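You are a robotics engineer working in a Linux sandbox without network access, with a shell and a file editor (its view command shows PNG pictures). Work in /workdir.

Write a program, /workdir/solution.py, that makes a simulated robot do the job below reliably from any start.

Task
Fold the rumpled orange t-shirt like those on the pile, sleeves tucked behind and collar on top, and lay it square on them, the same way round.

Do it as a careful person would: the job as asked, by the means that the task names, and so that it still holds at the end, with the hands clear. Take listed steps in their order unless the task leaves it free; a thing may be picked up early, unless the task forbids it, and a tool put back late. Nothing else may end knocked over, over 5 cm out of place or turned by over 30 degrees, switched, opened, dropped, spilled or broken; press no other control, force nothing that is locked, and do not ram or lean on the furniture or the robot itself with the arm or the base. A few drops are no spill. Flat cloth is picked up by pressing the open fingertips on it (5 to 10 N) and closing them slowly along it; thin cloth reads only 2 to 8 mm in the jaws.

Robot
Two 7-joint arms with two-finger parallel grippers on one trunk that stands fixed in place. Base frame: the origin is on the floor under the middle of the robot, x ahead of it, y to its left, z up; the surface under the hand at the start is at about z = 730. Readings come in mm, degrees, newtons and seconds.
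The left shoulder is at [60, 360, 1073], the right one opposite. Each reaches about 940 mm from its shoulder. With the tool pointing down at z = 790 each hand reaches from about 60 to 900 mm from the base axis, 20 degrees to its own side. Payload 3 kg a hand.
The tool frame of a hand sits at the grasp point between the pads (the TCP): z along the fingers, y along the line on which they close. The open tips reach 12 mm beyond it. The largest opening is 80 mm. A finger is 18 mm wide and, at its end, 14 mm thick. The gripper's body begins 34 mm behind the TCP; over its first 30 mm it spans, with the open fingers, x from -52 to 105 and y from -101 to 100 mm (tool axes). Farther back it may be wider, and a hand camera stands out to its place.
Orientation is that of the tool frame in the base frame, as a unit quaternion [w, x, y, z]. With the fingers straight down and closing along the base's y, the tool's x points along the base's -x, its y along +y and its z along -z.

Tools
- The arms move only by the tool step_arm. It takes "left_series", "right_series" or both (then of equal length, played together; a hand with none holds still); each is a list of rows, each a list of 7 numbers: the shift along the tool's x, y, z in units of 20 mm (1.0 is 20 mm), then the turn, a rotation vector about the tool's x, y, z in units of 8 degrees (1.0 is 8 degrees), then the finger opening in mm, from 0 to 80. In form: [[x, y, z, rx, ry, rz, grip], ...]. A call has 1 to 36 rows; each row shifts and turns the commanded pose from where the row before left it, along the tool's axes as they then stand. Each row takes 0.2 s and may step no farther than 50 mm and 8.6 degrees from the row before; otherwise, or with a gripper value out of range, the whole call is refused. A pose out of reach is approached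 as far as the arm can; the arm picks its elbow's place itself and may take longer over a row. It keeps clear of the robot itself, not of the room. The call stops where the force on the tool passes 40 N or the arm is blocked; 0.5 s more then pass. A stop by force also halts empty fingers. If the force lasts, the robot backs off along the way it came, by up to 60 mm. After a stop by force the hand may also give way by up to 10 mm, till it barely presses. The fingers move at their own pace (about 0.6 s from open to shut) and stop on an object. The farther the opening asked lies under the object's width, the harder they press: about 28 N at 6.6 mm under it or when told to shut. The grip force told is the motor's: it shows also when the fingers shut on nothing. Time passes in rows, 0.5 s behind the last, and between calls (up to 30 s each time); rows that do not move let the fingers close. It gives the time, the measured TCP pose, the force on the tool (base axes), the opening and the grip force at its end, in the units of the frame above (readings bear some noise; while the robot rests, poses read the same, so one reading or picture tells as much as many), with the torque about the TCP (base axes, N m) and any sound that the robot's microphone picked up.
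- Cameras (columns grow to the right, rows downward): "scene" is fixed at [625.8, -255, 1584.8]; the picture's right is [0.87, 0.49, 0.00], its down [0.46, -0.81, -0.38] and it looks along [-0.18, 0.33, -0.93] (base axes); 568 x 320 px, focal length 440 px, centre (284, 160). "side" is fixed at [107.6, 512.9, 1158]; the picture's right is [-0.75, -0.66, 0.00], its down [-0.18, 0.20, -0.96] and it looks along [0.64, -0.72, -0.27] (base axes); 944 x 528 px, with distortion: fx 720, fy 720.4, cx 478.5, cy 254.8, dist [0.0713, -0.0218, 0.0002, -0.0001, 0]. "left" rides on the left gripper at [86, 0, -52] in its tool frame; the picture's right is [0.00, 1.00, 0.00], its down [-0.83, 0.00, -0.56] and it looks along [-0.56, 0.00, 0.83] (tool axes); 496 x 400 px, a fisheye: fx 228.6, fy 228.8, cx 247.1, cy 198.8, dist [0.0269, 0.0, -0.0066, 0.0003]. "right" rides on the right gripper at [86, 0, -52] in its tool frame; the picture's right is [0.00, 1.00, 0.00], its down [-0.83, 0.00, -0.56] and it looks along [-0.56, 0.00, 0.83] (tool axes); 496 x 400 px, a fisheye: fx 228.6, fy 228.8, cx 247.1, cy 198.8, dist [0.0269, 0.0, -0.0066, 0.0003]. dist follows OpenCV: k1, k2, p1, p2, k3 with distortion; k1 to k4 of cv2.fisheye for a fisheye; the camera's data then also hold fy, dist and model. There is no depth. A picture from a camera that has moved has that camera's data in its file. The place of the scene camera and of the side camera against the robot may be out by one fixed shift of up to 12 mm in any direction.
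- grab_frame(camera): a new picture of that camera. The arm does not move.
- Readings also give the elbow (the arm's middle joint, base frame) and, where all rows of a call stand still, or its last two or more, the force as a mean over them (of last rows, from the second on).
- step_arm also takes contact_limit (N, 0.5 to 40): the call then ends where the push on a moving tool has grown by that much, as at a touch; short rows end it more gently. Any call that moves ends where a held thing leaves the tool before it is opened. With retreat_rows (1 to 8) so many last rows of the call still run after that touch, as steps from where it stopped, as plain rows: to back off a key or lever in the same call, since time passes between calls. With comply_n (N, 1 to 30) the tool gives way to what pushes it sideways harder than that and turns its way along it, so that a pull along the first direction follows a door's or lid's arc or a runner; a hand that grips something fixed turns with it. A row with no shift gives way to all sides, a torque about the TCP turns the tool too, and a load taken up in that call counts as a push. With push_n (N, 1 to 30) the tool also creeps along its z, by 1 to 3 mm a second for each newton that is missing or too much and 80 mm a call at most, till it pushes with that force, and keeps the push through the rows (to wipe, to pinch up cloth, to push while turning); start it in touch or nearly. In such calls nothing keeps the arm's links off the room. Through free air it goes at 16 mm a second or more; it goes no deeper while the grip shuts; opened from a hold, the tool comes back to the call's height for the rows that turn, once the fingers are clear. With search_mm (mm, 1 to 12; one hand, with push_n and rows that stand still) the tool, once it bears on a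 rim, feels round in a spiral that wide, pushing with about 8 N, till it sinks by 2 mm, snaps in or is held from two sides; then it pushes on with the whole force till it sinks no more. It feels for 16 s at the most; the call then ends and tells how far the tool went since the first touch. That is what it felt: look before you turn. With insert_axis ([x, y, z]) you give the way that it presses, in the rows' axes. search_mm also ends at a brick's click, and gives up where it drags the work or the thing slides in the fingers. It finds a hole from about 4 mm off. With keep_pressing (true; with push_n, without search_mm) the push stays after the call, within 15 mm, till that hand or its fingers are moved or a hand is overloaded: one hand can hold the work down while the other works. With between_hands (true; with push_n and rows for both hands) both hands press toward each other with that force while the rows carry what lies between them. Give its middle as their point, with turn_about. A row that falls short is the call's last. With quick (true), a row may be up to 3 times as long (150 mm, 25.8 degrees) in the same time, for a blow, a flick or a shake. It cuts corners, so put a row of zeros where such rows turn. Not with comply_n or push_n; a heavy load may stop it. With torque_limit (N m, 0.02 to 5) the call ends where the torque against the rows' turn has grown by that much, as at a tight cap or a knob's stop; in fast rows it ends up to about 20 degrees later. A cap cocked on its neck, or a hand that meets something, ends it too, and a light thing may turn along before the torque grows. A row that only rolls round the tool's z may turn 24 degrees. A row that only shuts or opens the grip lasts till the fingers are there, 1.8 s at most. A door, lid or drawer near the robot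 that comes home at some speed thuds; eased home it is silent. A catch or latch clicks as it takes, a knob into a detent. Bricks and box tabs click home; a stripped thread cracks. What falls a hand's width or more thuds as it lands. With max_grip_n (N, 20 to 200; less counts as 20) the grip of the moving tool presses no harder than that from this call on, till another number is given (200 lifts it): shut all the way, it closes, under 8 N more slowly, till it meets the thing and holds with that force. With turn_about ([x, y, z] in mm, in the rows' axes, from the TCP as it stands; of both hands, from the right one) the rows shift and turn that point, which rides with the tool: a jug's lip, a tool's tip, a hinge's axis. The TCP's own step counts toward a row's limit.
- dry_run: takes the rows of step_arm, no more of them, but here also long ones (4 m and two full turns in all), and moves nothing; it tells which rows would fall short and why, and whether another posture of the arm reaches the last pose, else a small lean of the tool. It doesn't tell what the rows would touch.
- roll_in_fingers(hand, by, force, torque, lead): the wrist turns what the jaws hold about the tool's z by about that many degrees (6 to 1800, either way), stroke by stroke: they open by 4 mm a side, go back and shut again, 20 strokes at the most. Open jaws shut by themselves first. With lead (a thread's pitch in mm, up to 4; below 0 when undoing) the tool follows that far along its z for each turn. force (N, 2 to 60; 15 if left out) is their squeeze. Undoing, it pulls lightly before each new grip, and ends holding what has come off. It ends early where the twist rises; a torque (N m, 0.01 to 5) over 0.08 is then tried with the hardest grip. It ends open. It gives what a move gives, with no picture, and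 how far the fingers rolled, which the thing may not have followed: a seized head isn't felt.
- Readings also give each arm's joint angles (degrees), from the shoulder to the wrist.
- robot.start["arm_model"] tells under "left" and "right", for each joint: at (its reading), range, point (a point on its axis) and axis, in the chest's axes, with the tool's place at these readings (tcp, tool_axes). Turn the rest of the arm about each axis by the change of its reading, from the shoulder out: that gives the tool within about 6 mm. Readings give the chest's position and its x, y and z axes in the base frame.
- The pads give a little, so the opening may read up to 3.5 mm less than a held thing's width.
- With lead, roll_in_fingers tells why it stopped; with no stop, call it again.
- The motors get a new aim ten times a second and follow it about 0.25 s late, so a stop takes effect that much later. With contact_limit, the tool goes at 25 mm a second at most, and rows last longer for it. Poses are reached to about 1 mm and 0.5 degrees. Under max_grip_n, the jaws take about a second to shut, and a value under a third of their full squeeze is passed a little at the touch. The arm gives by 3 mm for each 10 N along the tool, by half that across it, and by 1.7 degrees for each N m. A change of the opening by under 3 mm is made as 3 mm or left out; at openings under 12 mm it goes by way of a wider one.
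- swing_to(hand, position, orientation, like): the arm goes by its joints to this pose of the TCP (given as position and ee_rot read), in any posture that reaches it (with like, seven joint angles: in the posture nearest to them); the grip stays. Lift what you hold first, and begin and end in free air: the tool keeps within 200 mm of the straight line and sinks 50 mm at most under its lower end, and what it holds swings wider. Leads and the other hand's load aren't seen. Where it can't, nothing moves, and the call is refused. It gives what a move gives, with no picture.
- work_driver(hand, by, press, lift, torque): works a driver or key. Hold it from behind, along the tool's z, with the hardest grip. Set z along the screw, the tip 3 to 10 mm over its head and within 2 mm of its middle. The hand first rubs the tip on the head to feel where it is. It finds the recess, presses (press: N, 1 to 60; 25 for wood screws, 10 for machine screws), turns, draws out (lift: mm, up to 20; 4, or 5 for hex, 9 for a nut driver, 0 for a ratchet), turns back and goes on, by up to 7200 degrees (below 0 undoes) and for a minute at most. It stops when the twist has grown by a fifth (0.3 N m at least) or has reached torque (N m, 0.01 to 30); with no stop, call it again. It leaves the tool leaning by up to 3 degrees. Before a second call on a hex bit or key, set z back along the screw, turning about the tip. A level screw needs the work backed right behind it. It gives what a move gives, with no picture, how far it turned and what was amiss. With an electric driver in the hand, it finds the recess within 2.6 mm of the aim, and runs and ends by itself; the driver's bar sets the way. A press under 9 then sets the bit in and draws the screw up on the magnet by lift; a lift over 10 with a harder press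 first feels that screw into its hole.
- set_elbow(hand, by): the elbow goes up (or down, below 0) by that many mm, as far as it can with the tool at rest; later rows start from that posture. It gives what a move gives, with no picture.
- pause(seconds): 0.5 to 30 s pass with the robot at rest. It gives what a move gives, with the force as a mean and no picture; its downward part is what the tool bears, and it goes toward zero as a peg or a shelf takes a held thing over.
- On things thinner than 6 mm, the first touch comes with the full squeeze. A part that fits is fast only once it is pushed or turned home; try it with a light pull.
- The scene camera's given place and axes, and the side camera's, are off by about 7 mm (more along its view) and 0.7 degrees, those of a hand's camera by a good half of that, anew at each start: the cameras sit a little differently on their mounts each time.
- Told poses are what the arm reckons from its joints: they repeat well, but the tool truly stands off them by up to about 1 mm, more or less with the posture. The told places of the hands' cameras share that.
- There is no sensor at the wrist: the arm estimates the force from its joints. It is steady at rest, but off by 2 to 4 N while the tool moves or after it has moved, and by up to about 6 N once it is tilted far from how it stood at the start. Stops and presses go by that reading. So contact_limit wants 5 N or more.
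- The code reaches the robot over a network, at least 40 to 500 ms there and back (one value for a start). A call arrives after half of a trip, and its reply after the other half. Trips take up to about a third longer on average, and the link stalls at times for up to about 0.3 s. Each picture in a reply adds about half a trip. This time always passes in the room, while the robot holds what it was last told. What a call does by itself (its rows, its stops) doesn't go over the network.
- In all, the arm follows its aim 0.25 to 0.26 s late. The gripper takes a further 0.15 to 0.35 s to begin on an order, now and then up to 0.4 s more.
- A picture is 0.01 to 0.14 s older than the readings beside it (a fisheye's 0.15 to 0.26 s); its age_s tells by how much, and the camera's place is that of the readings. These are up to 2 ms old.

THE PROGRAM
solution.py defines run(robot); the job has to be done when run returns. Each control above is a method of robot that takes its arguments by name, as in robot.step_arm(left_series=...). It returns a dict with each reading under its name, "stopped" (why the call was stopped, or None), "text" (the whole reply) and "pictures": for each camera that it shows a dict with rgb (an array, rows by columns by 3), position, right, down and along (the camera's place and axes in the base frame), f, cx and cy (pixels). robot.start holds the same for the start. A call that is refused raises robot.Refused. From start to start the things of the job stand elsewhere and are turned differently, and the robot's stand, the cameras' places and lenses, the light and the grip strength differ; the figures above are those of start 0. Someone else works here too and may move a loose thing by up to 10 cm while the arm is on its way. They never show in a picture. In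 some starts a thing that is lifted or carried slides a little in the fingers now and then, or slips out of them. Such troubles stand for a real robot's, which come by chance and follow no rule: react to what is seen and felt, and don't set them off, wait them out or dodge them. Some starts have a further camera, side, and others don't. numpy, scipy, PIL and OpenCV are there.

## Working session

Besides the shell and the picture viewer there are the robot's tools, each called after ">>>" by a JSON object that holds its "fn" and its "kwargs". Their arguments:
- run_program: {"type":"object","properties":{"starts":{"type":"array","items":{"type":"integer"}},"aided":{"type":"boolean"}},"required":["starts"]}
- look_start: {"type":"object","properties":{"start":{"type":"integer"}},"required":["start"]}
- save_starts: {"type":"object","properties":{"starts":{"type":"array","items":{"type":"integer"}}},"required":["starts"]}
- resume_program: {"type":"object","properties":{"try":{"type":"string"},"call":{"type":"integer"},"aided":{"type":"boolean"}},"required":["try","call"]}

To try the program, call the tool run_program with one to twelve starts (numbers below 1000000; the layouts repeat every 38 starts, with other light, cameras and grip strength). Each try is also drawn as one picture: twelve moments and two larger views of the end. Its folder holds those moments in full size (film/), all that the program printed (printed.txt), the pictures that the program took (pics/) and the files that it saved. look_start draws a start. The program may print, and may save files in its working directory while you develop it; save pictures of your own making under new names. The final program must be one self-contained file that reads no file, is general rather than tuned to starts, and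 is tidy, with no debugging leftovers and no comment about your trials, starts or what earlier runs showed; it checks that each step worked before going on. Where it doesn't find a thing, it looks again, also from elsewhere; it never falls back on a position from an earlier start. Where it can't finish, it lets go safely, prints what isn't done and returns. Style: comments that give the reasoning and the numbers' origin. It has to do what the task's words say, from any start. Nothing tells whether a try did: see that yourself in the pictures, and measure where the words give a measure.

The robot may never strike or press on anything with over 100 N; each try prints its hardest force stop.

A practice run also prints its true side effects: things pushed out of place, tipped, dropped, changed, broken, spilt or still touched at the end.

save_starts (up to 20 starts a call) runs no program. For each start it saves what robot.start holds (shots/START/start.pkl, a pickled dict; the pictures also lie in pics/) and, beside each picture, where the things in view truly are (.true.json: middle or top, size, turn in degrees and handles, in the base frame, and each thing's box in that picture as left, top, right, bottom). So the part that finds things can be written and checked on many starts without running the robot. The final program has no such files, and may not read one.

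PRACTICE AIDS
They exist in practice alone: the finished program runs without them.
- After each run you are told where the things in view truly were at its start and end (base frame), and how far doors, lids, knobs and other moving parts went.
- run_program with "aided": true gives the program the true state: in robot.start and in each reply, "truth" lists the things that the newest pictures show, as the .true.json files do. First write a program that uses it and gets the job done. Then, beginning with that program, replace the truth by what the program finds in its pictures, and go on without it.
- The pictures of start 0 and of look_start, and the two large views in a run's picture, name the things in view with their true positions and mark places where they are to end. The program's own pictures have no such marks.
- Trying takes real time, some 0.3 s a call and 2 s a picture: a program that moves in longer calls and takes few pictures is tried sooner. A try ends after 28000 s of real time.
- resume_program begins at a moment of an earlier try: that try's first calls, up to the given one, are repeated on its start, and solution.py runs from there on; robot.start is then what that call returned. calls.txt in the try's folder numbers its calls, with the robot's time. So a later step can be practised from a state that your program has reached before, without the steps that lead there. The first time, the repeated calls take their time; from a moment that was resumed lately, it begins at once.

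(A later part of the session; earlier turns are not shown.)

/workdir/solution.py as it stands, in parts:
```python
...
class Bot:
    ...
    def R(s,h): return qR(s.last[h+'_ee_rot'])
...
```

```bash
mkdir -p /workdir/src; cd /workdir; cat > src/a_motion.py <<'E'
import cv2
import numpy as np
from scipy.spatial.transform import Rotation

HANDS = ("left", "right")
OUT = {"left": 1.0, "right": -1.0}      # sign of y on a hand's own side
SHOULDER = {h: np.array([60.0, 360.0 * OUT[h], 1073.0]) for h in HANDS}
DOWN = np.diag([-1.0, 1.0, -1.0])       # fingers down, closing along y
TIP = 12.0                              # the fingertips reach this far past the TCP


class Trouble(Exception):
    """A step did not come out as planned; the table has to be looked at anew."""


def other(hand):
    return "right" if hand == "left" else "left"


def unit(v):
    v = np.asarray(v, float)
    return v / max(np.linalg.norm(v), 1e-9)


def heading(v):
    return float(np.degrees(np.arctan2(v[1], v[0])))


def way(degrees):
    return np.array([np.cos(np.radians(degrees)), np.sin(np.radians(degrees))])


def wrap(degrees, middle=0.0, period=360.0):
    return (degrees - middle + period / 2) % period - period / 2 + middle


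# ---------------------------------------------------------------- moving

def spare_reach(hand, position, finger_axis):
    """How much farther (mm) the wrist could go. From the arm model: the wrist centre lies
    207 mm behind the TCP and 88 mm off the tool's axis, and at most 719 mm from the shoulder."""
    to_shoulder = SHOULDER[hand] - (position - 207.0 * finger_axis)
    along = np.sum(to_shoulder * finger_axis, -1)
    across = np.sqrt(np.maximum(np.sum(to_shoulder ** 2, -1) - along ** 2, 0.0))
    return 719.0 - np.hypot(along, across - 88.0)


def attitude(yaw, pitch, roll):
    """Tool axes. At yaw 0 the hand's camera is on the robot's side and looks ahead;
    a positive pitch swings the fingers ahead, a positive roll to the hand's left."""
    angles = np.stack([yaw, -np.asarray(pitch), roll], -1)
    return Rotation.from_euler("ZYX", angles, degrees=True).as_matrix() @ DOWN


def leaned(hand, poses):
    """Tool axes for rows of poses, leaning away from the shoulder as far as reach demands."""
    axes = attitude(poses[:, 3], poses[:, 4], poses[:, 5])
    out = poses[:, :3] - SHOULDER[hand]
    hinge = np.stack([out[:, 1], -out[:, 0], 0 * out[:, 0]], -1)
    hinge /= np.linalg.norm(hinge, axis=1, keepdims=True)
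    leans = np.radians(np.arange(0.0, 80.0, 0.5))[:, None, None]
    z = axes[:, :, 2]
    tried = (z * np.cos(leans) + np.cross(hinge, z) * np.sin(leans)
             + hinge * np.sum(hinge * z, -1, keepdims=True) * (1 - np.cos(leans)))
    spare = spare_reach(hand, poses[:, :3], tried)
    best = np.argmax(np.minimum(spare, 8.0), 0)
    return Rotation.from_rotvec(hinge * leans[best, 0]).as_matrix() @ axes


class Arms:
    """Both arms, steered by poses [x, y, z, yaw, pitch, roll, opening] in the base frame."""

    def __init__(self, robot):
        self.robot = robot
        self.now = robot.start
        self.aim = {}
        for h in HANDS:
            yaw, pitch, roll = Rotation.from_matrix(self.axes(h) @ DOWN).as_euler("ZYX", degrees=True)
            opening = 0.0 if self.now[h + "_grasp_force"] > 10 else min(self.opening(h), 80.0)
            self.aim[h] = np.array([*self.at(h), wrap(yaw, -60 * OUT[h]), -pitch, roll, opening])

    def at(self, hand):
        return np.array(self.now[hand + "_position"], float)

    def axes(self, hand):
        w, x, y, z = self.now[hand + "_ee_rot"]
        return Rotation.from_quat([x, y, z, w]).as_matrix()

    def opening(self, hand):
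        return float(self.now[hand + "_grip_width"])

    def _keyframes(self, hand, steps, count):
        """Each step is a dict that changes some of xy, x, y, z, yaw, pitch, roll and grip."""
        slots = {"xy": slice(0, 2), "x": 0, "y": 1, "z": 2, "yaw": 3, "pitch": 4, "roll": 5, "grip": 6}
        frames = [self.aim[hand].copy()]
        for step in list(steps) + [{}] * (count - len(steps)):
            frames.append(frames[-1].copy())
            for name, value in step.items():
                frames[-1][slots[name]] = value
        return np.array(frames)

    def move(self, steps, pace=45.0, ease=0, wait=0, **options):
        """Take the hands through their lists of steps, in time with each other. pace is in mm a
        row; ease spreads the start and the stop over that many rows, so that hanging cloth
        swings less; wait adds rows at rest."""
        count = max(len(s) for s in steps.values())
        grid = np.linspace(0, count, 60 * count + 1)
        dense, axes, cost = {}, {}, np.zeros(len(grid) - 1)
        for h in steps:
            frames = self._keyframes(h, steps[h], count)
            dense[h] = np.stack([np.interp(grid, np.arange(count + 1), c) for c in frames.T], 1)
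            dense[h][:, 6] = frames[np.ceil(grid).astype(int), 6]
            axes[h] = Rotation.from_matrix(leaned(h, dense[h]))
            shift = np.linalg.norm(np.diff(dense[h][:, :3], axis=0), axis=1)
            turn = np.degrees((axes[h][:-1].inv() * axes[h][1:]).magnitude())
            cost = np.maximum(cost, np.maximum(shift / pace, turn / 7.5))   # a row turns 8.6 at most
        done = np.concatenate([[0.0], np.cumsum(cost + 1e-6)])
        rows = max(int(np.ceil(done[-1] + ease - 0.01)), 1)
        k = np.arange(rows) + 0.5
        speed = np.minimum(1.0, np.minimum(k, rows - k) / ease) if ease else np.ones(rows)
        place = np.interp(np.cumsum(speed) / speed.sum() * done[-1], done, np.arange(len(grid)))
        place = np.concatenate([place, place[-1:].repeat(wait)])
        low = np.minimum(place.astype(int), len(grid) - 2)
        part = (place - low)[:, None]
        paths = {}
        for h in steps:
            poses = dense[h][low] * (1 - part) + dense[h][low + 1] * part
            poses[:, 6] = dense[h][low + 1, 6]
            turn = (axes[h][low].inv() * axes[h][low + 1]).as_rotvec()
            paths[h] = poses, (axes[h][low] * Rotation.from_rotvec(turn * part)).as_matrix()
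        for first in range(0, len(place), 36):
            self._play({h: (p[first:first + 36], r[first:first + 36]) for h, (p, r) in paths.items()}, options)

    def _play(self, paths, options):
        series = {}
        for h, (poses, axes) in paths.items():
            position, frame, rows = self.at(h), self.axes(h), []
            for pose, wanted in zip(poses, axes):
                shift = frame.T @ (pose[:3] - position)
                turn = np.degrees(Rotation.from_matrix(frame.T @ wanted).as_rotvec())
                shift *= min(1.0, 49.5 / max(np.linalg.norm(shift), 1e-9))
                turn *= min(1.0, 8.5 / max(np.linalg.norm(turn), 1e-9))
                rows.append([*(shift / 20).tolist(), *(turn / 8).tolist(), float(pose[6])])
                position = position + frame @ shift
                frame = frame @ Rotation.from_rotvec(turn, degrees=True).as_matrix()
            series[h + "_series"] = rows
        self.now = self.robot.step_arm(**series, **options)
        short = False
        for h, (poses, _) in paths.items():
            self.aim[h] = poses[-1].copy()
            if np.linalg.norm(self.at(h) - poses[-1, :3]) > 12 or self.now["stopped"]:
                short = True
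                self._take_measured(h)
        if short and "contact_limit" not in options:
            raise Trouble("a move fell short: %s" % (self.now["stopped"] or "out of reach"))

    def _take_measured(self, hand):
        yaw, pitch, roll = Rotation.from_matrix(self.axes(hand) @ DOWN).as_euler("ZYX", degrees=True)
        self.aim[hand][:6] = [*self.at(hand), wrap(yaw, -60 * OUT[hand]), -pitch, roll]

    def picture(self, hand):
        return self.robot.grab_frame(camera=hand)["pictures"][hand]

E
cat > src/b_vision.py <<'E'

# ---------------------------------------------------------------- seeing

CELL = 2.0                              # mm a pixel in the plan view, about what the cameras resolve
PLAN_X = np.arange(100.0, 1260.0, CELL)     # rows of the plan view
PLAN_Y = np.arange(-1000.0, 900.0, CELL)    # its columns


def project(camera, points):
    """Pixels of base-frame points in a hand's fisheye, and whether each is in free view."""
    ray = points - camera["position"]
    x, y, z = ray @ camera["right"], ray @ camera["down"], ray @ camera["along"]
    r = np.hypot(x, y) + 1e-9
    angle = np.arctan2(r, z)
    bent = angle * np.polyval([*camera["dist"][::-1], 1.0], angle ** 2)
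    u = camera["cx"] + camera["f"] * bent * x / r
    v = camera["cy"] + camera["fy"] * bent * y / r
    height, width = camera["rgb"].shape[:2]
    inside = (angle < 1.02) & (u > 2) & (u < width - 3) & (v > 2) & (v < height - 3)
    # The fingertips begin 13 degrees below the camera's axis, the gripper's body at 36;
    # open fingers leave a window of 14 degrees to each side between them.
    below, aside = np.arctan2(y, z), np.arctan2(abs(x), z)
    free = (below < np.radians(13)) | ((below < np.radians(35)) & (aside < np.radians(14)))
    return u, v, inside & free


def balanced(rgb):
    """Colours as shares of the grey table's, which takes out exposure and colour cast."""
    pixels = rgb.reshape(-1, 3)[::7].astype(np.float32) + 1
    grey = pixels[(np.ptp(pixels, axis=1) < 0.3 * pixels.max(1)) & (pixels.mean(1) > 60)]
    if len(grey) < 100:
        grey = pixels
    bright = grey.mean(1)
    table = np.median(grey[bright >= np.median(bright)], 0)
    return (rgb.astype(np.float32) + 3) / (table + 3)


class Plan:
    """The pictures of one moment, laid on a level plane at the given height."""

    def __init__(self, cameras, height):
        self.cameras = cameras
        grid = np.stack(np.broadcast_arrays(PLAN_X[:, None], PLAN_Y[None], height), -1).astype(np.float32)
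        total, weight = 0.0, 0.0
        for camera in cameras:
            u, v, free = project(camera, grid)
            colour = cv2.remap(balanced(camera["rgb"]), u.astype(np.float32), v.astype(np.float32), cv2.INTER_LINEAR)
            # Steep views count most: raised cloth is displaced least in them.
            ray = grid - camera["position"]
            share = free * (ray[..., 2] ** 2 / np.sum(ray ** 2, -1)) ** 6
            total, weight = total + colour * share[..., None], weight + share
        self.seen = weight > 1e-7
        self.colour = np.where(self.seen[..., None], total / np.maximum(weight, 1e-7)[..., None], 1.0).astype(np.float32)
        smooth = cv2.GaussianBlur(self.colour, (0, 0), 0.8)
        self.light = smooth.mean(2)
        self.red = np.log(smooth[..., 0] / smooth[..., 1])
        self.yellow = np.log(smooth[..., 1] / smooth[..., 2])
        # Against the table, red and yellow read 0.5 and 0.55 on the cloth, 0.22 and 0.35 on
        # wicker, and 0.07 and 0.3 on the print's cream ground.
        self.orange = (self.red > 0.31) & (self.yellow > 0.12)
        self.cream = opened((self.red < 0.14) & (self.red > -0.03) & (self.yellow > 0.17) & (self.light > 0.6), 3)

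    def garments(self):
        """Filled masks of all orange things."""
        cloth = self.orange | (self.cream & grown(opened(self.orange, 5), 12))
        cloth = opened(cv2.morphologyEx(cloth.astype(np.uint8), cv2.MORPH_CLOSE, disc(2)), 2)
        found = []
        for contour in cv2.findContours(cloth.astype(np.uint8), cv2.RETR_EXTERNAL, cv2.CHAIN_APPROX_NONE)[0]:
            mask = cv2.drawContours(np.zeros(cloth.shape, np.uint8), [contour], -1, 1, -1) > 0
            if area(mask & self.orange) > 2500:
                found.append(mask)
        return found


def disc(radius):
    n = 2 * int(round(radius / CELL)) + 1
    return cv2.getStructuringElement(cv2.MORPH_ELLIPSE, (n, n))


def opened(mask, radius):
    return cv2.morphologyEx(mask.astype(np.uint8), cv2.MORPH_OPEN, disc(radius)) > 0


def grown(mask, radius):
    return cv2.distanceTransform((~mask).astype(np.uint8), cv2.DIST_L2, 5) * CELL <= radius


def area(mask):
    return float(np.count_nonzero(mask)) * CELL ** 2


def points_of(mask):
    rows, columns = np.nonzero(mask)
    return np.stack([PLAN_X[rows], PLAN_Y[columns]], 1)


def outline(mask):
    contours = cv2.findContours(mask.astype(np.uint8), cv2.RETR_EXTERNAL, cv2.CHAIN_APPROX_NONE)[0]
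    pixels = max(contours, key=len)[:, 0]
    return np.stack([PLAN_X[pixels[:, 1]], PLAN_Y[pixels[:, 0]]], 1)


def filled(polygon):
    pixels = (np.asarray(polygon)[:, ::-1] - [PLAN_Y[0], PLAN_X[0]]) / CELL
    mask = np.zeros((len(PLAN_X), len(PLAN_Y)), np.uint8)
    return cv2.fillPoly(mask, [np.round(pixels * 8).astype(np.int32)], 1, shift=3) > 0


def tip_direction(mask, tip, radius=45.0):
    """The way that a tip of the outline points."""
    points = points_of(mask)
    return unit(tip - points[np.linalg.norm(points - tip, axis=1) < radius].mean(0))

E
cat > src/z_dev.py <<'E'

# DEV
import time as _time, pickle as _pickle
class _Log:
    def __init__(s,robot):
        s.r=robot; s.start=robot.start; s.Refused=robot.Refused; s.t0=_time.time(); s.n=0; s.truth=robot.start.get('truth')
    def __getattr__(s,name):
        def call(**k):
            rep=getattr(s.r,name)(**k); s.n+=1
            if name=='dry_run':
                print(f'#{s.n} dry',rep['text'][:300]); return rep
            if name=='grab_frame':
                s.truth=rep.get('truth') or s.truth
                tr=[t for t in rep.get('truth') or [] if t['name']=='orange t-shirt']
                print(f"#{s.n} pic {k['camera']}",*[f"{a}={np.array(t[a]).tolist()}".replace('.0','') for t in tr for a in t if a not in('name','box','centre')],flush=True)
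                return rep
            n=len(k.get('left_series') or k.get('right_series') or [])
            extra=[l for l in rep['text'].split('\n') if 'reach' in l or 'left the' in l or 'sound' in l or 'heard' in l]
            print(f"#{s.n} [{_time.time()-s.t0:.0f}s t={rep['t']}] {name} {n}",{a:b for a,b in k.items() if 'series' not in a} or '',
              *[f"| {h[0]} {rep[h+'_position']} F{rep[h+'_wrist_force']} w{rep[h+'_grip_width']}" for h in HANDS if h+'_series' in k or name!='step_arm'],rep['stopped'] or '',*extra,flush=True)
            return rep
        return call
_shots=[0]
def dbg(tag,plan,points=(),polys=(),masks=()):
    _shots[0]+=1
    im=np.clip(plan.colour*200,0,255).astype(np.uint8)[:,:,::-1].copy()
    px=lambda p:np.round((np.asarray(p,float)[...,:2][...,::-1]-[PLAN_Y[0],PLAN_X[0]])/CELL).astype(np.int32)
    for m in masks: cv2.drawContours(im,cv2.findContours(m.astype(np.uint8),cv2.RETR_LIST,cv2.CHAIN_APPROX_NONE)[0],-1,(255,0,255),1)
    for p in polys: cv2.polylines(im,[px(p)],True,(0,160,0),1)
    for p in points: cv2.circle(im,tuple(px(p).tolist()),3,(255,0,0),-1)
    cv2.imwrite(f'd{_shots[0]:02d}_{tag}.png',im[::-1,::-1])
    _pickle.dump(plan.cameras,open(f'd{_shots[0]:02d}_{tag}.pkl','wb'))
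_run=run
def run(robot):
    _run(_Log(robot))
E
cat > src/c_job.py <<'E'

def jaws_across(hand, direction):
    """Yaw at which the jaws close across that direction, within the wrist's easy range."""
    return wrap(heading(direction), -45 * OUT[hand], 180)


class Job:
    def __init__(self, robot):
        self.arms = Arms(robot)
        self.table = 730.0
        self.v = int(robot.start['left_position'][0] * 10) % 12

    def overview(self, x, y, z=1130.0):
        self.arms.move({h: [dict(z=max(self.arms.aim[h][2], 880)), dict(x=x, y=y + 215 * OUT[h], z=z, yaw=-90 * OUT[h], pitch=-5, roll=0, grip=80)] for h in HANDS})
        return Plan([self.arms.picture(h) for h in HANDS], self.table + 4)

    def survey(self):
        arms = self.arms
        arms.move({h: [dict(x=480, y=-70 + 260 * OUT[h], z=1220, yaw=0, pitch=-5, grip=80)] for h in HANDS})
        plan = Plan([arms.picture(h) for h in HANDS], self.table)
        blue = np.mean((plan.yellow < -0.25)[:, (PLAN_Y > -500) & (PLAN_Y < 50)], 1) > 0.4
        self.far = PLAN_X[np.argmax(blue & (PLAN_X > 700))]
        self.near = self.far - 700
        things = plan.garments()
        self.pile = max(things, key=lambda m: area(m & plan.cream))
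        heap = max((m for m in things if m is not self.pile), key=area)
        self.y0 = points_of(self.pile)[:, 1].max() + 25
        print('near', self.near, 'y0', self.y0, 'variant', self.v)
        dbg('survey', plan, masks=things)
        return plan, heap

    def pinch(self, spots, opening=44.0):
        arms = self.arms
        z = self.table + TIP
        arms.move({h: [dict(xy=p, z=z + 90, yaw=yaw, pitch=0, roll=0, grip=opening), dict(z=z + 8)] for h, (p, yaw) in spots.items()}, ease=1)
        if self.v % 3 == 0:
            arms.move({h: [dict(z=z)] for h in spots}, pace=4)
            arms.move({h: [dict(grip=0)] for h in spots}, wait=1)
        elif self.v % 3 == 1:
            arms.move({h: [dict(z=z + 1)] for h in spots}, pace=4)
            arms.move({h: [dict(grip=0)] for h in spots}, wait=1, push_n=7)
        else:
            arms.move({h: [dict(z=z)] for h in spots}, pace=4)
            arms.move({h: [dict(z=z + 0.01 * i, grip=g) for i, g in enumerate((33, 22, 11, 0), 1)] for h in spots}, pace=0.01, wait=1)

    def shirt_in(self, plan):
        things = [m & ~grown(self.pile, 5) for m in plan.garments()]
        return max(things, key=area)

    def unfold(self, plan, heap):
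        arms, T = self.arms, self.table
        rim = outline(heap)
        middle = points_of(heap).mean(0)
        tip = rim[np.argmax((rim - middle) @ unit([0, 1]) + 0.5 * np.linalg.norm(rim - middle, axis=1))]
        d = tip_direction(heap, tip)
        dbg('heap', plan, [tip], masks=[heap])
        arms.move({'right': [dict(x=450, y=-450, z=1100, yaw=45)]})
        self.pinch({'left': (tip - 20 * d, jaws_across('left', d))})
        xw, yt = max(self.near + 170, 450), max(self.y0 + 70, -100)
        arms.move({'left': [dict(xy=(tip + middle) / 2, z=T + 250), dict(x=xw, y=yt - 40, z=T + 610, yaw=-60)]}, ease=2, wait=2)
        arms.move({'left': [dict(y=yt, z=T + 520), dict(y=yt + 400, z=T + 290, yaw=-90)],
                   'right': [dict(), dict(x=xw, y=yt + 20, z=T + 330, yaw=90, pitch=-15)]}, ease=2)
        plan = Plan([arms.picture('right')], T + 5)
        shirt = self.shirt_in(plan)
        rim = outline(shirt)
        rim = rim[rim[:, 1] < arms.at('left')[1] - 150]
        tip = rim[np.argmax(np.linalg.norm(rim - arms.at('left')[:2], axis=1))]
        d = tip_direction(shirt, tip)
        print('tail', tip, d, np.linalg.norm(tip - arms.at('left')[:2]))
        dbg('tail', plan, [tip], masks=[shirt])
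        self.pinch({'right': (tip - 20 * d, jaws_across('right', d))})
        yc = max(self.y0 + 230, 0)
        xc = max(self.near + 100, 380)
        arms.move({'left': [dict(z=T + 400), dict(x=xc - 30, y=yc + 250)],
                   'right': [dict(z=T + 200), dict(x=xc - 30, y=yc - 250, z=T + 400, yaw=90)]}, ease=2, wait=2)
        arms.picture('left'); arms.picture('side')
        arms.move({h: [dict(x=xc + 20, z=T + 310), dict(x=xc + 290, z=T + 130)] for h in HANDS}, ease=2)
        plan = Plan([arms.picture(h) for h in HANDS], T + 5)
        dbg('diag', plan)
        arms.move({'left': [dict(y=yc + 200, z=T + 50)], 'right': [dict(z=T + 70)]})
        arms.move({'left': [dict(grip=60)]})
        arms.move({'left': [dict(z=T + 150), dict(x=xc + 60, y=yc + 80, z=T + 350, pitch=-10, grip=80)]})
        plan = Plan([arms.picture('left')], T + 5)
        shirt = self.shirt_in(plan)
        rim = outline(shirt)
        tip = rim[np.argmin(rim[:, 0])]
        d = tip_direction(shirt, tip)
        print('tail2', tip, d)
        dbg('tail2', plan, [tip], masks=[shirt])
        self.pinch({'left': (tip - 20 * d, jaws_across('left', d))})
        xn = max(self.near + 25, 400)
        yh = max(self.y0 + 20, -190)
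        x0 = min(xn + 420, 880)
        arms.move({'left': [dict(z=T + 200), dict(x=x0 - 150, y=yh + 355, z=T + 550, yaw=-45), dict(x=x0)],
                   'right': [dict(z=T + 150), dict(x=x0 - 150, y=yh, z=T + 460, yaw=45), dict(x=x0)]}, ease=2, wait=3)
        arms.picture('side')
        arms.move({'left': [dict(x=x0 - 60, z=T + 470), dict(x=xn - 60, z=T + 110), dict(x=xn - 135, z=T + 50)],
                   'right': [dict(x=x0 - 60, z=T + 380), dict(x=xn + 10, z=T + 60), dict(x=xn - 45, z=T + 35)]}, ease=2)
        arms.picture('side')
        if xn - 135 < self.near + 10:
            arms.move({'left': [dict(x=xn - 60, z=T + 115), dict(x=xn + 60, z=T + 115), dict(x=xn + 125, z=T + 35)],
                       'right': [dict(x=xn - 20, z=T + 50), dict(x=xn + 20, z=T + 50), dict(x=xn + 45, z=T + 30)]}, pace=30)
        arms.move({h: [dict(grip=50)] for h in HANDS})
        plan = self.overview(min(xn + 130, 620), yh + 200)
        dbg('laid', plan)


def run(robot):
    job = Job(robot)
    job.unfold(*job.survey())
E
cat > dev/build.sh <<'E'
cd /workdir; cat src/a_motion.py src/b_vision.py src/c_job.py src/z_dev.py > solution.py; python3 -m py_compile solution.py
E
cat > dev/fake.py <<'E'
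"kinematic stand-in for checking code paths offline"
import sys,pickle,numpy as np,runpy,os
from scipy.spatial.transform import Rotation
class Fake:
    class Refused(Exception): pass
    def __init__(s,n):
        s.start=pickle.load(open(f'/workdir/shots/{n}/start.pkl','rb')); s.s=dict(s.start); s.s['text']=''
    def step_arm(s,**k):
        s.s=dict(s.s)
        for h in('left','right'):
            rows=k.get(h+'_series')
            if not rows: continue
            assert len(rows)<=36
            p=np.array(s.s[h+'_position']); w,x,y,z=s.s[h+'_ee_rot']; R=Rotation.from_quat([x,y,z,w])
            for r in rows:
                assert np.linalg.norm(r[:3])*20<=50 and np.linalg.norm(r[3:6])*8<=8.6 and 0<=r[6]<=80
                p=p+R.apply(np.array(r[:3])*20); R=R*Rotation.from_rotvec(np.array(r[3:6])*8,degrees=True)
            x,y,z,w=R.as_quat(); s.s[h+'_position']=p.round(1).tolist(); s.s[h+'_ee_rot']=[w,x,y,z]; s.s[h+'_grip_width']=max(r[6],3); n=len(rows)
        s.s['t']=round(s.s['t']+n*.2+.7,1); return s.s
    def grab_frame(s,camera): return {'pictures':{camera:s.start['pictures'][camera]}}
if __name__=='__main__':
    os.makedirs('/tmp/fk',exist_ok=True); os.chdir('/tmp/fk')
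    runpy.run_path('/workdir/solution.py')['run'](Fake(int(sys.argv[1])))
E
sh dev/build.sh; time python3 dev/fake.py 0 | cut -c1-170
```

```text
#1 [0s t=1.9] step_arm 6  | l [480.0, 190.0, 1220.0] F[0.0, 0.0, 0.0] w80.0 | r [480.0, -330.0, 1220.0] F[0.0, 0.0, 0.0] w80.0 
#2 pic left
#3 pic right
near 340.0 y0 -227.0 variant 0
#4 [0s t=3.8] step_arm 6  | r [450.0, -450.0, 1100.0] F[0.0, 0.0, 0.0] w80.0 
#5 [0s t=7.5] step_arm 15  | l [632.2, 76.0, 750.0] F[0.0, 0.0, 0.0] w44.0 
#6 [0s t=8.6] step_arm 2  | l [632.2, 76.0, 742.0] F[0.0, 0.0, 0.0] w44.0 
#7 [0s t=9.7] step_arm 2  | l [632.2, 76.0, 742.0] F[0.0, 0.0, 0.0] w3 
#8 [0s t=14.2] step_arm 19  | l [510.0, -140.0, 1340.0] F[0.0, 0.0, 0.0] w3 
#9 [0s t=18.1] step_arm 16  | l [510.0, 300.0, 1020.0] F[0.0, 0.0, 0.0] w3 | r [510.0, -80.0, 1060.0] F[0.0, 0.0, 0.0] w80.0 
#10 pic right
tail [ 656. -178.] [ 0.34404291 -0.93895393] 499.799959983992
#11 [1s t=20.8] step_arm 10  | r [649.1, -159.2, 750.0] F[0.0, 0.0, 0.0] w44.0 
#12 [1s t=21.9] step_arm 2  | r [649.1, -159.2, 742.0] F[0.0, 0.0, 0.0] w44.0 
#13 [1s t=23.0] step_arm 2  | r [649.1, -159.2, 742.0] F[0.0, 0.0, 0.0] w3 
#14 [1s t=26.9] step_arm 16  | l [410.0, 253.0, 1130.0] F[0.0, 0.0, 0.0] w3 | r [410.0, -247.0, 1130.0] F[0.0, 0.0, 0.0] w3 
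#15 pic left
#16 pic side
#17 [1s t=30.0] step_arm 12  | l [730.0, 253.0, 860.0] F[0.0, 0.0, 0.0] w3 | r [730.0, -247.0, 860.0] F[0.0, 0.0, 0.0] w3 
#18 pic left
#19 pic right
#20 [1s t=31.3] step_arm 3  | l [730.0, 203.0, 780.0] F[0.0, 0.0, 0.0] w3 | r [730.0, -247.0, 800.0] F[0.0, 0.0, 0.0] w3 
#21 [1s t=32.2] step_arm 1  | l [730.0, 203.0, 780.0] F[0.0, 0.0, 0.0] w60.0 
#22 [1s t=34.9] step_arm 10  | l [500.0, 83.0, 1080.0] F[0.0, 0.0, 0.0] w80.0 
#23 pic left
tail2 [512. -78.] [-0.9997186  -0.02372159]
#24 [1s t=38.8] step_arm 16  | l [532.0, -77.5, 750.0] F[0.0, 0.0, 0.0] w44.0 
#25 [1s t=39.9] step_arm 2  | l [532.0, -77.5, 742.0] F[0.0, 0.0, 0.0] w44.0 
#26 [1s t=41.0] step_arm 2  | l [532.0, -77.5, 742.0] F[0.0, 0.0, 0.0] w3 
#27 [1s t=46.5] step_arm 24  | l [820.0, 165.0, 1280.0] F[0.0, 0.0, 0.0] w3 | r [820.0, -190.0, 1190.0] F[0.0, 0.0, 0.0] w3 
#28 pic side
#29 [1s t=51.4] step_arm 21  | l [265.0, 165.0, 780.0] F[0.0, 0.0, 0.0] w3 | r [355.0, -190.0, 765.0] F[0.0, 0.0, 0.0] w3 
#30 pic side
#31 [1s t=54.3] step_arm 11  | l [525.0, 165.0, 765.0] F[0.0, 0.0, 0.0] w3 | r [445.0, -190.0, 760.0] F[0.0, 0.0, 0.0] w3 
#32 [1s t=55.2] step_arm 1  | l [525.0, 165.0, 765.0] F[0.0, 0.0, 0.0] w50.0 | r [445.0, -190.0, 760.0] F[0.0, 0.0, 0.0] w50.0 
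#33 [1s t=57.7] step_arm 9  | l [530.0, 225.0, 1130.0] F[0.0, 0.0, 0.0] w80.0 | r [530.0, -205.0, 1130.0] F[0.0, 0.0, 0.0] w80.0 
#34 pic left
#35 pic right
real	0m2.463s
user	0m1.742s
sys	0m0.451s
```

>>> {"fn": "run_program", "kwargs": {"starts": [0,1,2,3,6,7,10,11,13,16,26,28], "aided": true}}

```text
start 0: the program ran to its end; ended at 75 s after 35 calls; force stops 0; side effects: none; picture: runs/007_start0/film.png
truly, at the start (base frame, mm): orange t-shirt middle [641.0, -54.0, 756.0], its own corners (two of the hem, then the upper outer ends) [[585.0, -73.0, 736.0], [614.0, -28.0, 732.0], [649.0, -88.0, 731.0], [650.0, 91.0, 737.0]], the middle of its top edge [684.0, -19.0, 732.0], 20% lying open; folded orange t-shirt middle [686.0, -355.0, 761.0], turned -89.0 degrees; folded orange t-shirt middle [684.0, -363.0, 740.0], turned -92.0 degrees
truly, at the end (base frame, mm): orange t-shirt middle [533.0, 35.0, 738.0], its own corners (two of the hem, then the upper outer ends) [[639.0, -185.0, 732.0], [429.0, -175.0, 745.0], [503.0, 182.0, 753.0], [756.0, 121.0, 735.0]], the middle of its top edge [499.0, 243.0, 732.0], 61% lying open; folded orange t-shirt middle [686.0, -355.0, 761.0], turned -89.0 degrees; folded orange t-shirt middle [684.0, -363.0, 740.0], turned -92.0 degrees
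9]] top_z=869 own_corners=[[538, -51, 739], [729, -244, 849], [453, -115, 731], [730, 272, 858]] lies_open=0.54 neck=[542, 152, 732]
#20 [477s t=41.2] step_arm 3  | l [727.4, 204.6, 781.0] F[0.7, -1.1, -0.2] w4.6 | r [727.0, -245.0, 800.5] F[1.2, 0.6, 1.9] w3.6 
#21 [495s t=42.8] step_arm 1  | l [728.6, 205.0, 779.0] F[0.6, -1.3, -1.7] w59.7 
#22 [523s t=45.6] step_arm 10  | l [496.9, 86.0, 1078.8] F[0.0, -2.0, -2.7] w79.9 
#23 pic left corners=[[764, 255, 744], [574, 205, 732], [454, -125, 732], [728, -256, 799]] top_z=803 own_corners=[[539, -52, 739], [728, -245, 788], [453, -115, 731], [763, 247, 739]] lies_open=0.59 neck=[544, 152, 732]
tail2 [ 458. -114.] [-0.80044726 -0.59940319]
#24 [569s t=51.2] step_arm 20  | l [472.7, -101.6, 750.3] F[1.1, -2.7, -0.7] w43.9 
#25 [580s t=52.5] step_arm 2  | l [474.1, -102.2, 744.4] F[-0.4, -0.6, 4.0] w43.6 
#26 [593s t=54.2] step_arm 2  | l [474.8, -103.2, 744.4] F[2.0, -2.4, 7.4] w5.3 
#27 [651s t=60.2] step_arm 25  | l [822.4, 162.9, 1274.1] F[-1.4, -1.3, -0.9] w3.6 | r [820.2, -188.2, 1189.2] F[-1.2, 1.7, 0.2] w3.6 
#28 pic side corners=[[873, -193, 914], [878, 183, 898], [805, 221, 1094], [813, -195, 1185]] top_z=1278 own_corners=[[861, -190, 916], [822, -188, 1177], [811, 183, 1257], [885, 120, 786]] lies_open=0.17 neck=[819, 207, 1039]
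#29 [709s t=66.0] step_arm 21  | l [264.9, 163.7, 780.8] F[0.0, -2.6, 0.0] w3.6 | r [357.3, -190.0, 763.3] F[1.6, 1.7, 1.2] w3.6 
#30 pic side corners=[[654, -186, 739], [748, 130, 734], [241, 180, 774], [350, -196, 761]] top_z=783 own_corners=[[635, -185, 732], [357, -190, 751], [247, 185, 773], [756, 121, 735]] lies_open=0.85 neck=[498, 242, 732]
#31 [742s t=69.6] step_arm 11  | l [524.9, 165.3, 764.7] F[-0.1, -2.1, -0.9] w3.6 | r [444.8, -190.0, 759.6] F[0.7, 2.1, 1.2] w3.6 
#32 [751s t=71.2] step_arm 1  | l [525.6, 165.6, 764.0] F[-0.9, -0.5, -1.1] w49.8 | r [444.8, -190.0, 760.0] F[0.6, 0.0, 1.2] w49.8 
#33 [767s t=74.0] step_arm 9  | l [531.3, 223.9, 1130.3] F[-0.5, -0.6, -1.5] w79.9 | r [529.9, -203.8, 1130.4] F[-0.1, 0.3, 1.1] w79.9 
#34 pic left corners=[[748, 130, 734], [443, 260, 732], [426, -193, 744], [658, -185, 738]] top_z=772 own_corners=[[639, -185, 732], [429, -175, 745], [503, 182, 753], [756, 121, 735]] lies_open=0.61 neck=[499, 243, 732]
#35 pic right corners=[[748, 130, 734], [443, 260, 732], [426, -193, 744], [658, -185, 738]] top_z=772 own_corners=[[639, -185, 732], [429, -175, 745], [503, 182, 753], [756, 121, 735]] lies_open=0.61 neck=[499, 243, 732]

start 1: the program ran to its end; ended at 89 s after 35 calls; force stops 0; side effects: none; picture: runs/007_start1/film.png
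truly, at the start (base frame, mm): orange t-shirt middle [646.0, -4.0, 756.0], its own corners (two of the hem, then the upper outer ends) [[600.0, -43.0, 736.0], [611.0, 10.0, 732.0], [665.0, -33.0, 731.0], [600.0, 134.0, 737.0]], the middle of its top edge [672.0, 44.0, 732.0], 20% lying open; folded orange t-shirt middle [703.0, -377.0, 761.0], turned -59.0 degrees; folded orange t-shirt middle [706.0, -384.0, 740.0], turned -62.0 degrees
truly, at the end (base frame, mm): orange t-shirt middle [570.0, -74.0, 746.0], its own corners (two of the hem, then the upper outer ends) [[617.0, 22.0, 736.0], [505.0, -162.0, 747.0], [617.0, -247.0, 736.0], [647.0, 142.0, 731.0]], the middle of its top edge [704.0, -102.0, 737.0], 38% lying open; folded orange t-shirt middle [703.0, -377.0, 761.0], turned -59.0 degrees; folded orange t-shirt middle [706.0, -384.0, 740.0], turned -62.0 degrees
_z=869 own_corners=[[686, -52, 732], [826, -229, 820], [758, -233, 731], [825, 275, 847]] lies_open=0.25 neck=[756, 43, 732]
#20 [540s t=47.7] step_arm 3  | l [822.2, 203.7, 779.5] F[-1.1, 0.9, -0.7] w3.4 | r [822.1, -246.7, 801.2] F[0.8, 0.9, 0.2] w6.7 
#21 [558s t=49.6] step_arm 1  | l [822.0, 202.5, 780.1] F[-0.9, 0.2, -1.0] w60.1 
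#22 [594s t=52.7] step_arm 10  | l [589.8, 83.8, 1078.7] F[-0.2, 1.1, -1.7] w80.0 
#23 pic left corners=[[876, 179, 731], [799, 234, 733], [756, -247, 735], [866, -234, 732]] top_z=810 own_corners=[[687, -52, 732], [834, -225, 761], [758, -235, 731], [811, 234, 734]] lies_open=0.33 neck=[760, 37, 732]
tail2 [682. -48.] [-0.99724192  0.07421963]
#24 [630s t=57.4] step_arm 15  | l [701.2, -49.6, 749.5] F[-0.3, -1.4, -0.1] w44.1 
#25 [639s t=58.7] step_arm 2  | l [702.8, -49.6, 744.6] F[-0.8, -0.5, 4.1] w44.1 
#26 [688s t=66.6] step_arm 5  | l [702.6, -50.5, 744.5] F[-0.9, -0.8, 5.6] w3.8 
#27 [750s t=72.4] step_arm 24  | l [876.9, 160.9, 1272.8] F[-2.9, -10.3, -2.6] w3.4 | r [875.3, -185.4, 1192.7] F[-0.7, 9.8, 1.1] w6.7 
#28 pic side corners=[[951, -207, 1015], [903, 150, 1259], [870, 172, 1262], [868, -202, 1182]] top_z=1277 own_corners=[[875, 166, 1264], [900, -151, 1167], [948, -197, 1008], [903, 106, 908]] lies_open=0.14 neck=[904, -118, 923]
#29 [792s t=78.2] step_arm 21  | l [328.4, 159.6, 780.3] F[2.4, -11.9, -0.2] w3.1 | r [413.4, -191.4, 761.6] F[-2.9, 11.2, 0.7] w7.6 
#30 pic side corners=[[698, 113, 745], [317, 172, 777], [399, -209, 748], [609, -253, 738]] top_z=782 own_corners=[[322, 166, 775], [421, -160, 728], [614, -244, 739], [664, 141, 732]] lies_open=0.61 neck=[701, -103, 736]
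#31 [817s t=82.0] step_arm 11  | l [579.0, 165.9, 763.6] F[-4.8, -9.0, 1.1] w3.4 | r [503.5, -190.3, 761.4] F[-0.3, 11.1, 1.8] w6.7 
#32 [833s t=84.5] step_arm 1  | l [581.7, 170.0, 763.5] F[-1.9, 0.1, -0.2] w50.4 | r [500.8, -195.0, 755.9] F[-0.6, 0.8, -0.4] w49.8 
#33 [844s t=87.2] step_arm 9  | l [586.1, 225.0, 1131.0] F[-1.6, 0.7, -3.9] w80.0 | r [586.6, -204.7, 1131.0] F[-1.3, -0.9, -0.2] w79.8 
#34 pic left corners=[[679, 106, 735], [638, 147, 738], [456, -184, 739], [611, -256, 734]] top_z=800 own_corners=[[617, 22, 736], [505, -162, 747], [617, -247, 736], [647, 142, 731]] lies_open=0.38 neck=[704, -102, 737]
#35 pic right corners=[[679, 106, 735], [638, 147, 738], [456, -184, 739], [611, -256, 734]] top_z=800 own_corners=[[617, 22, 736], [505, -162, 747], [617, -247, 736], [647, 142, 731]] lies_open=0.38 neck=[704, -102, 737]

start 2: the program ran to its end; ended at 87 s after 35 calls; force stops 0; side effects: none; picture: runs/007_start2/film.png
truly, at the start (base frame, mm): orange t-shirt middle [684.0, 121.0, 756.0], its own corners (two of the hem, then the upper outer ends) [[643.0, 77.0, 736.0], [648.0, 130.0, 732.0], [706.0, 94.0, 731.0], [621.0, 253.0, 737.0]], the middle of its top edge [704.0, 172.0, 732.0], 20% lying open; folded orange t-shirt middle [668.0, -204.0, 761.0], turned -118.0 degrees; folded orange t-shirt middle [662.0, -206.0, 740.0], turned -121.0 degrees
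truly, at the end (base frame, mm): orange t-shirt middle [610.0, 185.0, 738.0], its own corners (two of the hem, then the upper outer ends) [[667.0, 142.0, 751.0], [496.0, -47.0, 734.0], [591.0, 325.0, 758.0], [848.0, 271.0, 734.0]], the middle of its top edge [588.0, 391.0, 732.0], 58% lying open; folded orange t-shirt middle [668.0, -204.0, 761.0], turned -118.0 degrees; folded orange t-shirt middle [662.0, -206.0, 740.0], turned -121.0 degrees
4, 846], [845, 444, 855], [691, 376, 732], [566, 46, 732]] top_z=864 own_corners=[[667, 118, 753], [845, -92, 856], [565, 56, 731], [845, 444, 855]] lies_open=0.54 neck=[661, 323, 732]
#20 [567s t=46.3] step_arm 3  | l [843.9, 371.6, 779.5] F[-0.7, 0.3, 1.8] w3.6 | r [843.5, -78.9, 799.6] F[0.0, 1.6, -1.3] w4.0 
#21 [580s t=48.0] step_arm 1  | l [844.1, 371.1, 780.1] F[0.3, 0.6, 0.7] w60.2 
#22 [598s t=50.9] step_arm 10  | l [615.2, 251.1, 1079.7] F[1.2, 1.7, 0.0] w80.0 
#23 pic left corners=[[875, 411, 740], [691, 376, 732], [566, 46, 732], [847, -95, 784]] top_z=799 own_corners=[[667, 118, 753], [845, -93, 794], [565, 56, 731], [875, 412, 732]] lies_open=0.6 neck=[662, 323, 732]
tail2 [566.  52.] [-0.78815273 -0.61547971]
#24 [628s t=56.4] step_arm 20  | l [581.5, 64.6, 751.0] F[1.2, 0.5, 1.7] w44.0 
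#25 [635s t=57.6] step_arm 2  | l [582.2, 63.7, 744.5] F[-1.0, -0.1, 6.5] w43.8 
#26 [698s t=65.7] step_arm 5  | l [582.6, 63.4, 744.3] F[0.6, 0.3, 10.1] w4.2 
#27 [737s t=71.8] step_arm 26  | l [883.2, 315.6, 1272.2] F[-0.7, -2.2, 2.1] w4.0 | r [879.3, -37.5, 1189.2] F[2.2, 1.1, 1.1] w3.8 
#28 pic side corners=[[922, -19, 1175], [879, 386, 1085], [879, 386, 1085], [874, -47, 1176]] top_z=1276 own_corners=[[934, 138, 957], [874, -47, 1176], [875, 330, 1261], [944, 259, 771]] lies_open=0.15 neck=[889, 369, 1029]
#29 [773s t=77.4] step_arm 21  | l [344.9, 320.3, 779.2] F[2.5, -0.3, 2.1] w4.0 | r [435.0, -38.6, 764.7] F[1.3, 2.3, 0.8] w3.8 
#30 pic side corners=[[734, 42, 745], [647, 401, 732], [329, 336, 773], [423, -52, 750]] top_z=782 own_corners=[[666, 143, 750], [424, -50, 760], [333, 333, 775], [848, 271, 734]] lies_open=0.79 neck=[588, 390, 732]
#31 [798s t=81.1] step_arm 11  | l [604.0, 314.4, 763.5] F[2.2, 0.1, 3.1] w4.0 | r [523.7, -38.4, 759.5] F[0.7, 0.8, -0.6] w3.8 
#32 [810s t=83.0] step_arm 1  | l [604.3, 315.9, 765.1] F[1.6, 0.2, 0.7] w50.0 | r [524.6, -39.3, 760.2] F[0.4, 1.7, 0.1] w50.2 
#33 [820s t=85.6] step_arm 9  | l [608.5, 376.4, 1129.9] F[2.1, 0.3, -0.7] w80.0 | r [608.6, -55.0, 1129.8] F[0.8, 0.5, -0.3] w80.0 
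#34 pic left corners=[[848, 271, 734], [501, 386, 746], [496, -47, 734], [736, 42, 741]] top_z=771 own_corners=[[667, 142, 751], [496, -47, 734], [591, 325, 758], [848, 271, 734]] lies_open=0.58 neck=[588, 391, 732]
#35 pic right corners=[[848, 271, 734], [501, 386, 746], [496, -47, 734], [736, 42, 741]] top_z=771 own_corners=[[667, 142, 751], [496, -47, 734], [591, 325, 758], [848, 271, 734]] lies_open=0.58 neck=[588, 391, 732]

start 3: the program crashed; ended at 35 s after 20 calls; force stops 1, the hardest at 40 N; side effects: wash basket is still touched; shirt is still touched; picture: runs/007_start3/film.png
truly, at the start (base frame, mm): orange t-shirt middle [551.0, -83.0, 756.0], its own corners (two of the hem, then the upper outer ends) [[493.0, -95.0, 736.0], [528.0, -54.0, 732.0], [554.0, -117.0, 731.0], [578.0, 61.0, 737.0]], the middle of its top edge [598.0, -53.0, 732.0], 20% lying open; folded orange t-shirt middle [583.0, -421.0, 761.0], turned -72.0 degrees; folded orange t-shirt middle [585.0, -422.0, 740.0], turned -74.0 degrees; wash basket middle [845.0, 360.0, 795.0], turned -90.0 degrees
truly, at the end (base frame, mm): orange t-shirt middle [606.0, 2.0, 748.0], its own corners (two of the hem, then the upper outer ends) [[495.0, -51.0, 752.0], [675.0, -267.0, 833.0], [403.0, -112.0, 731.0], [675.0, 250.0, 827.0]], the middle of its top edge [502.0, 152.0, 732.0], 55% lying open; folded orange t-shirt middle [583.0, -421.0, 761.0], turned -72.0 degrees; folded orange t-shirt middle [585.0, -422.0, 740.0], turned -74.0 degrees; wash basket middle [846.0, 359.0, 795.0], turned -90.0 degrees
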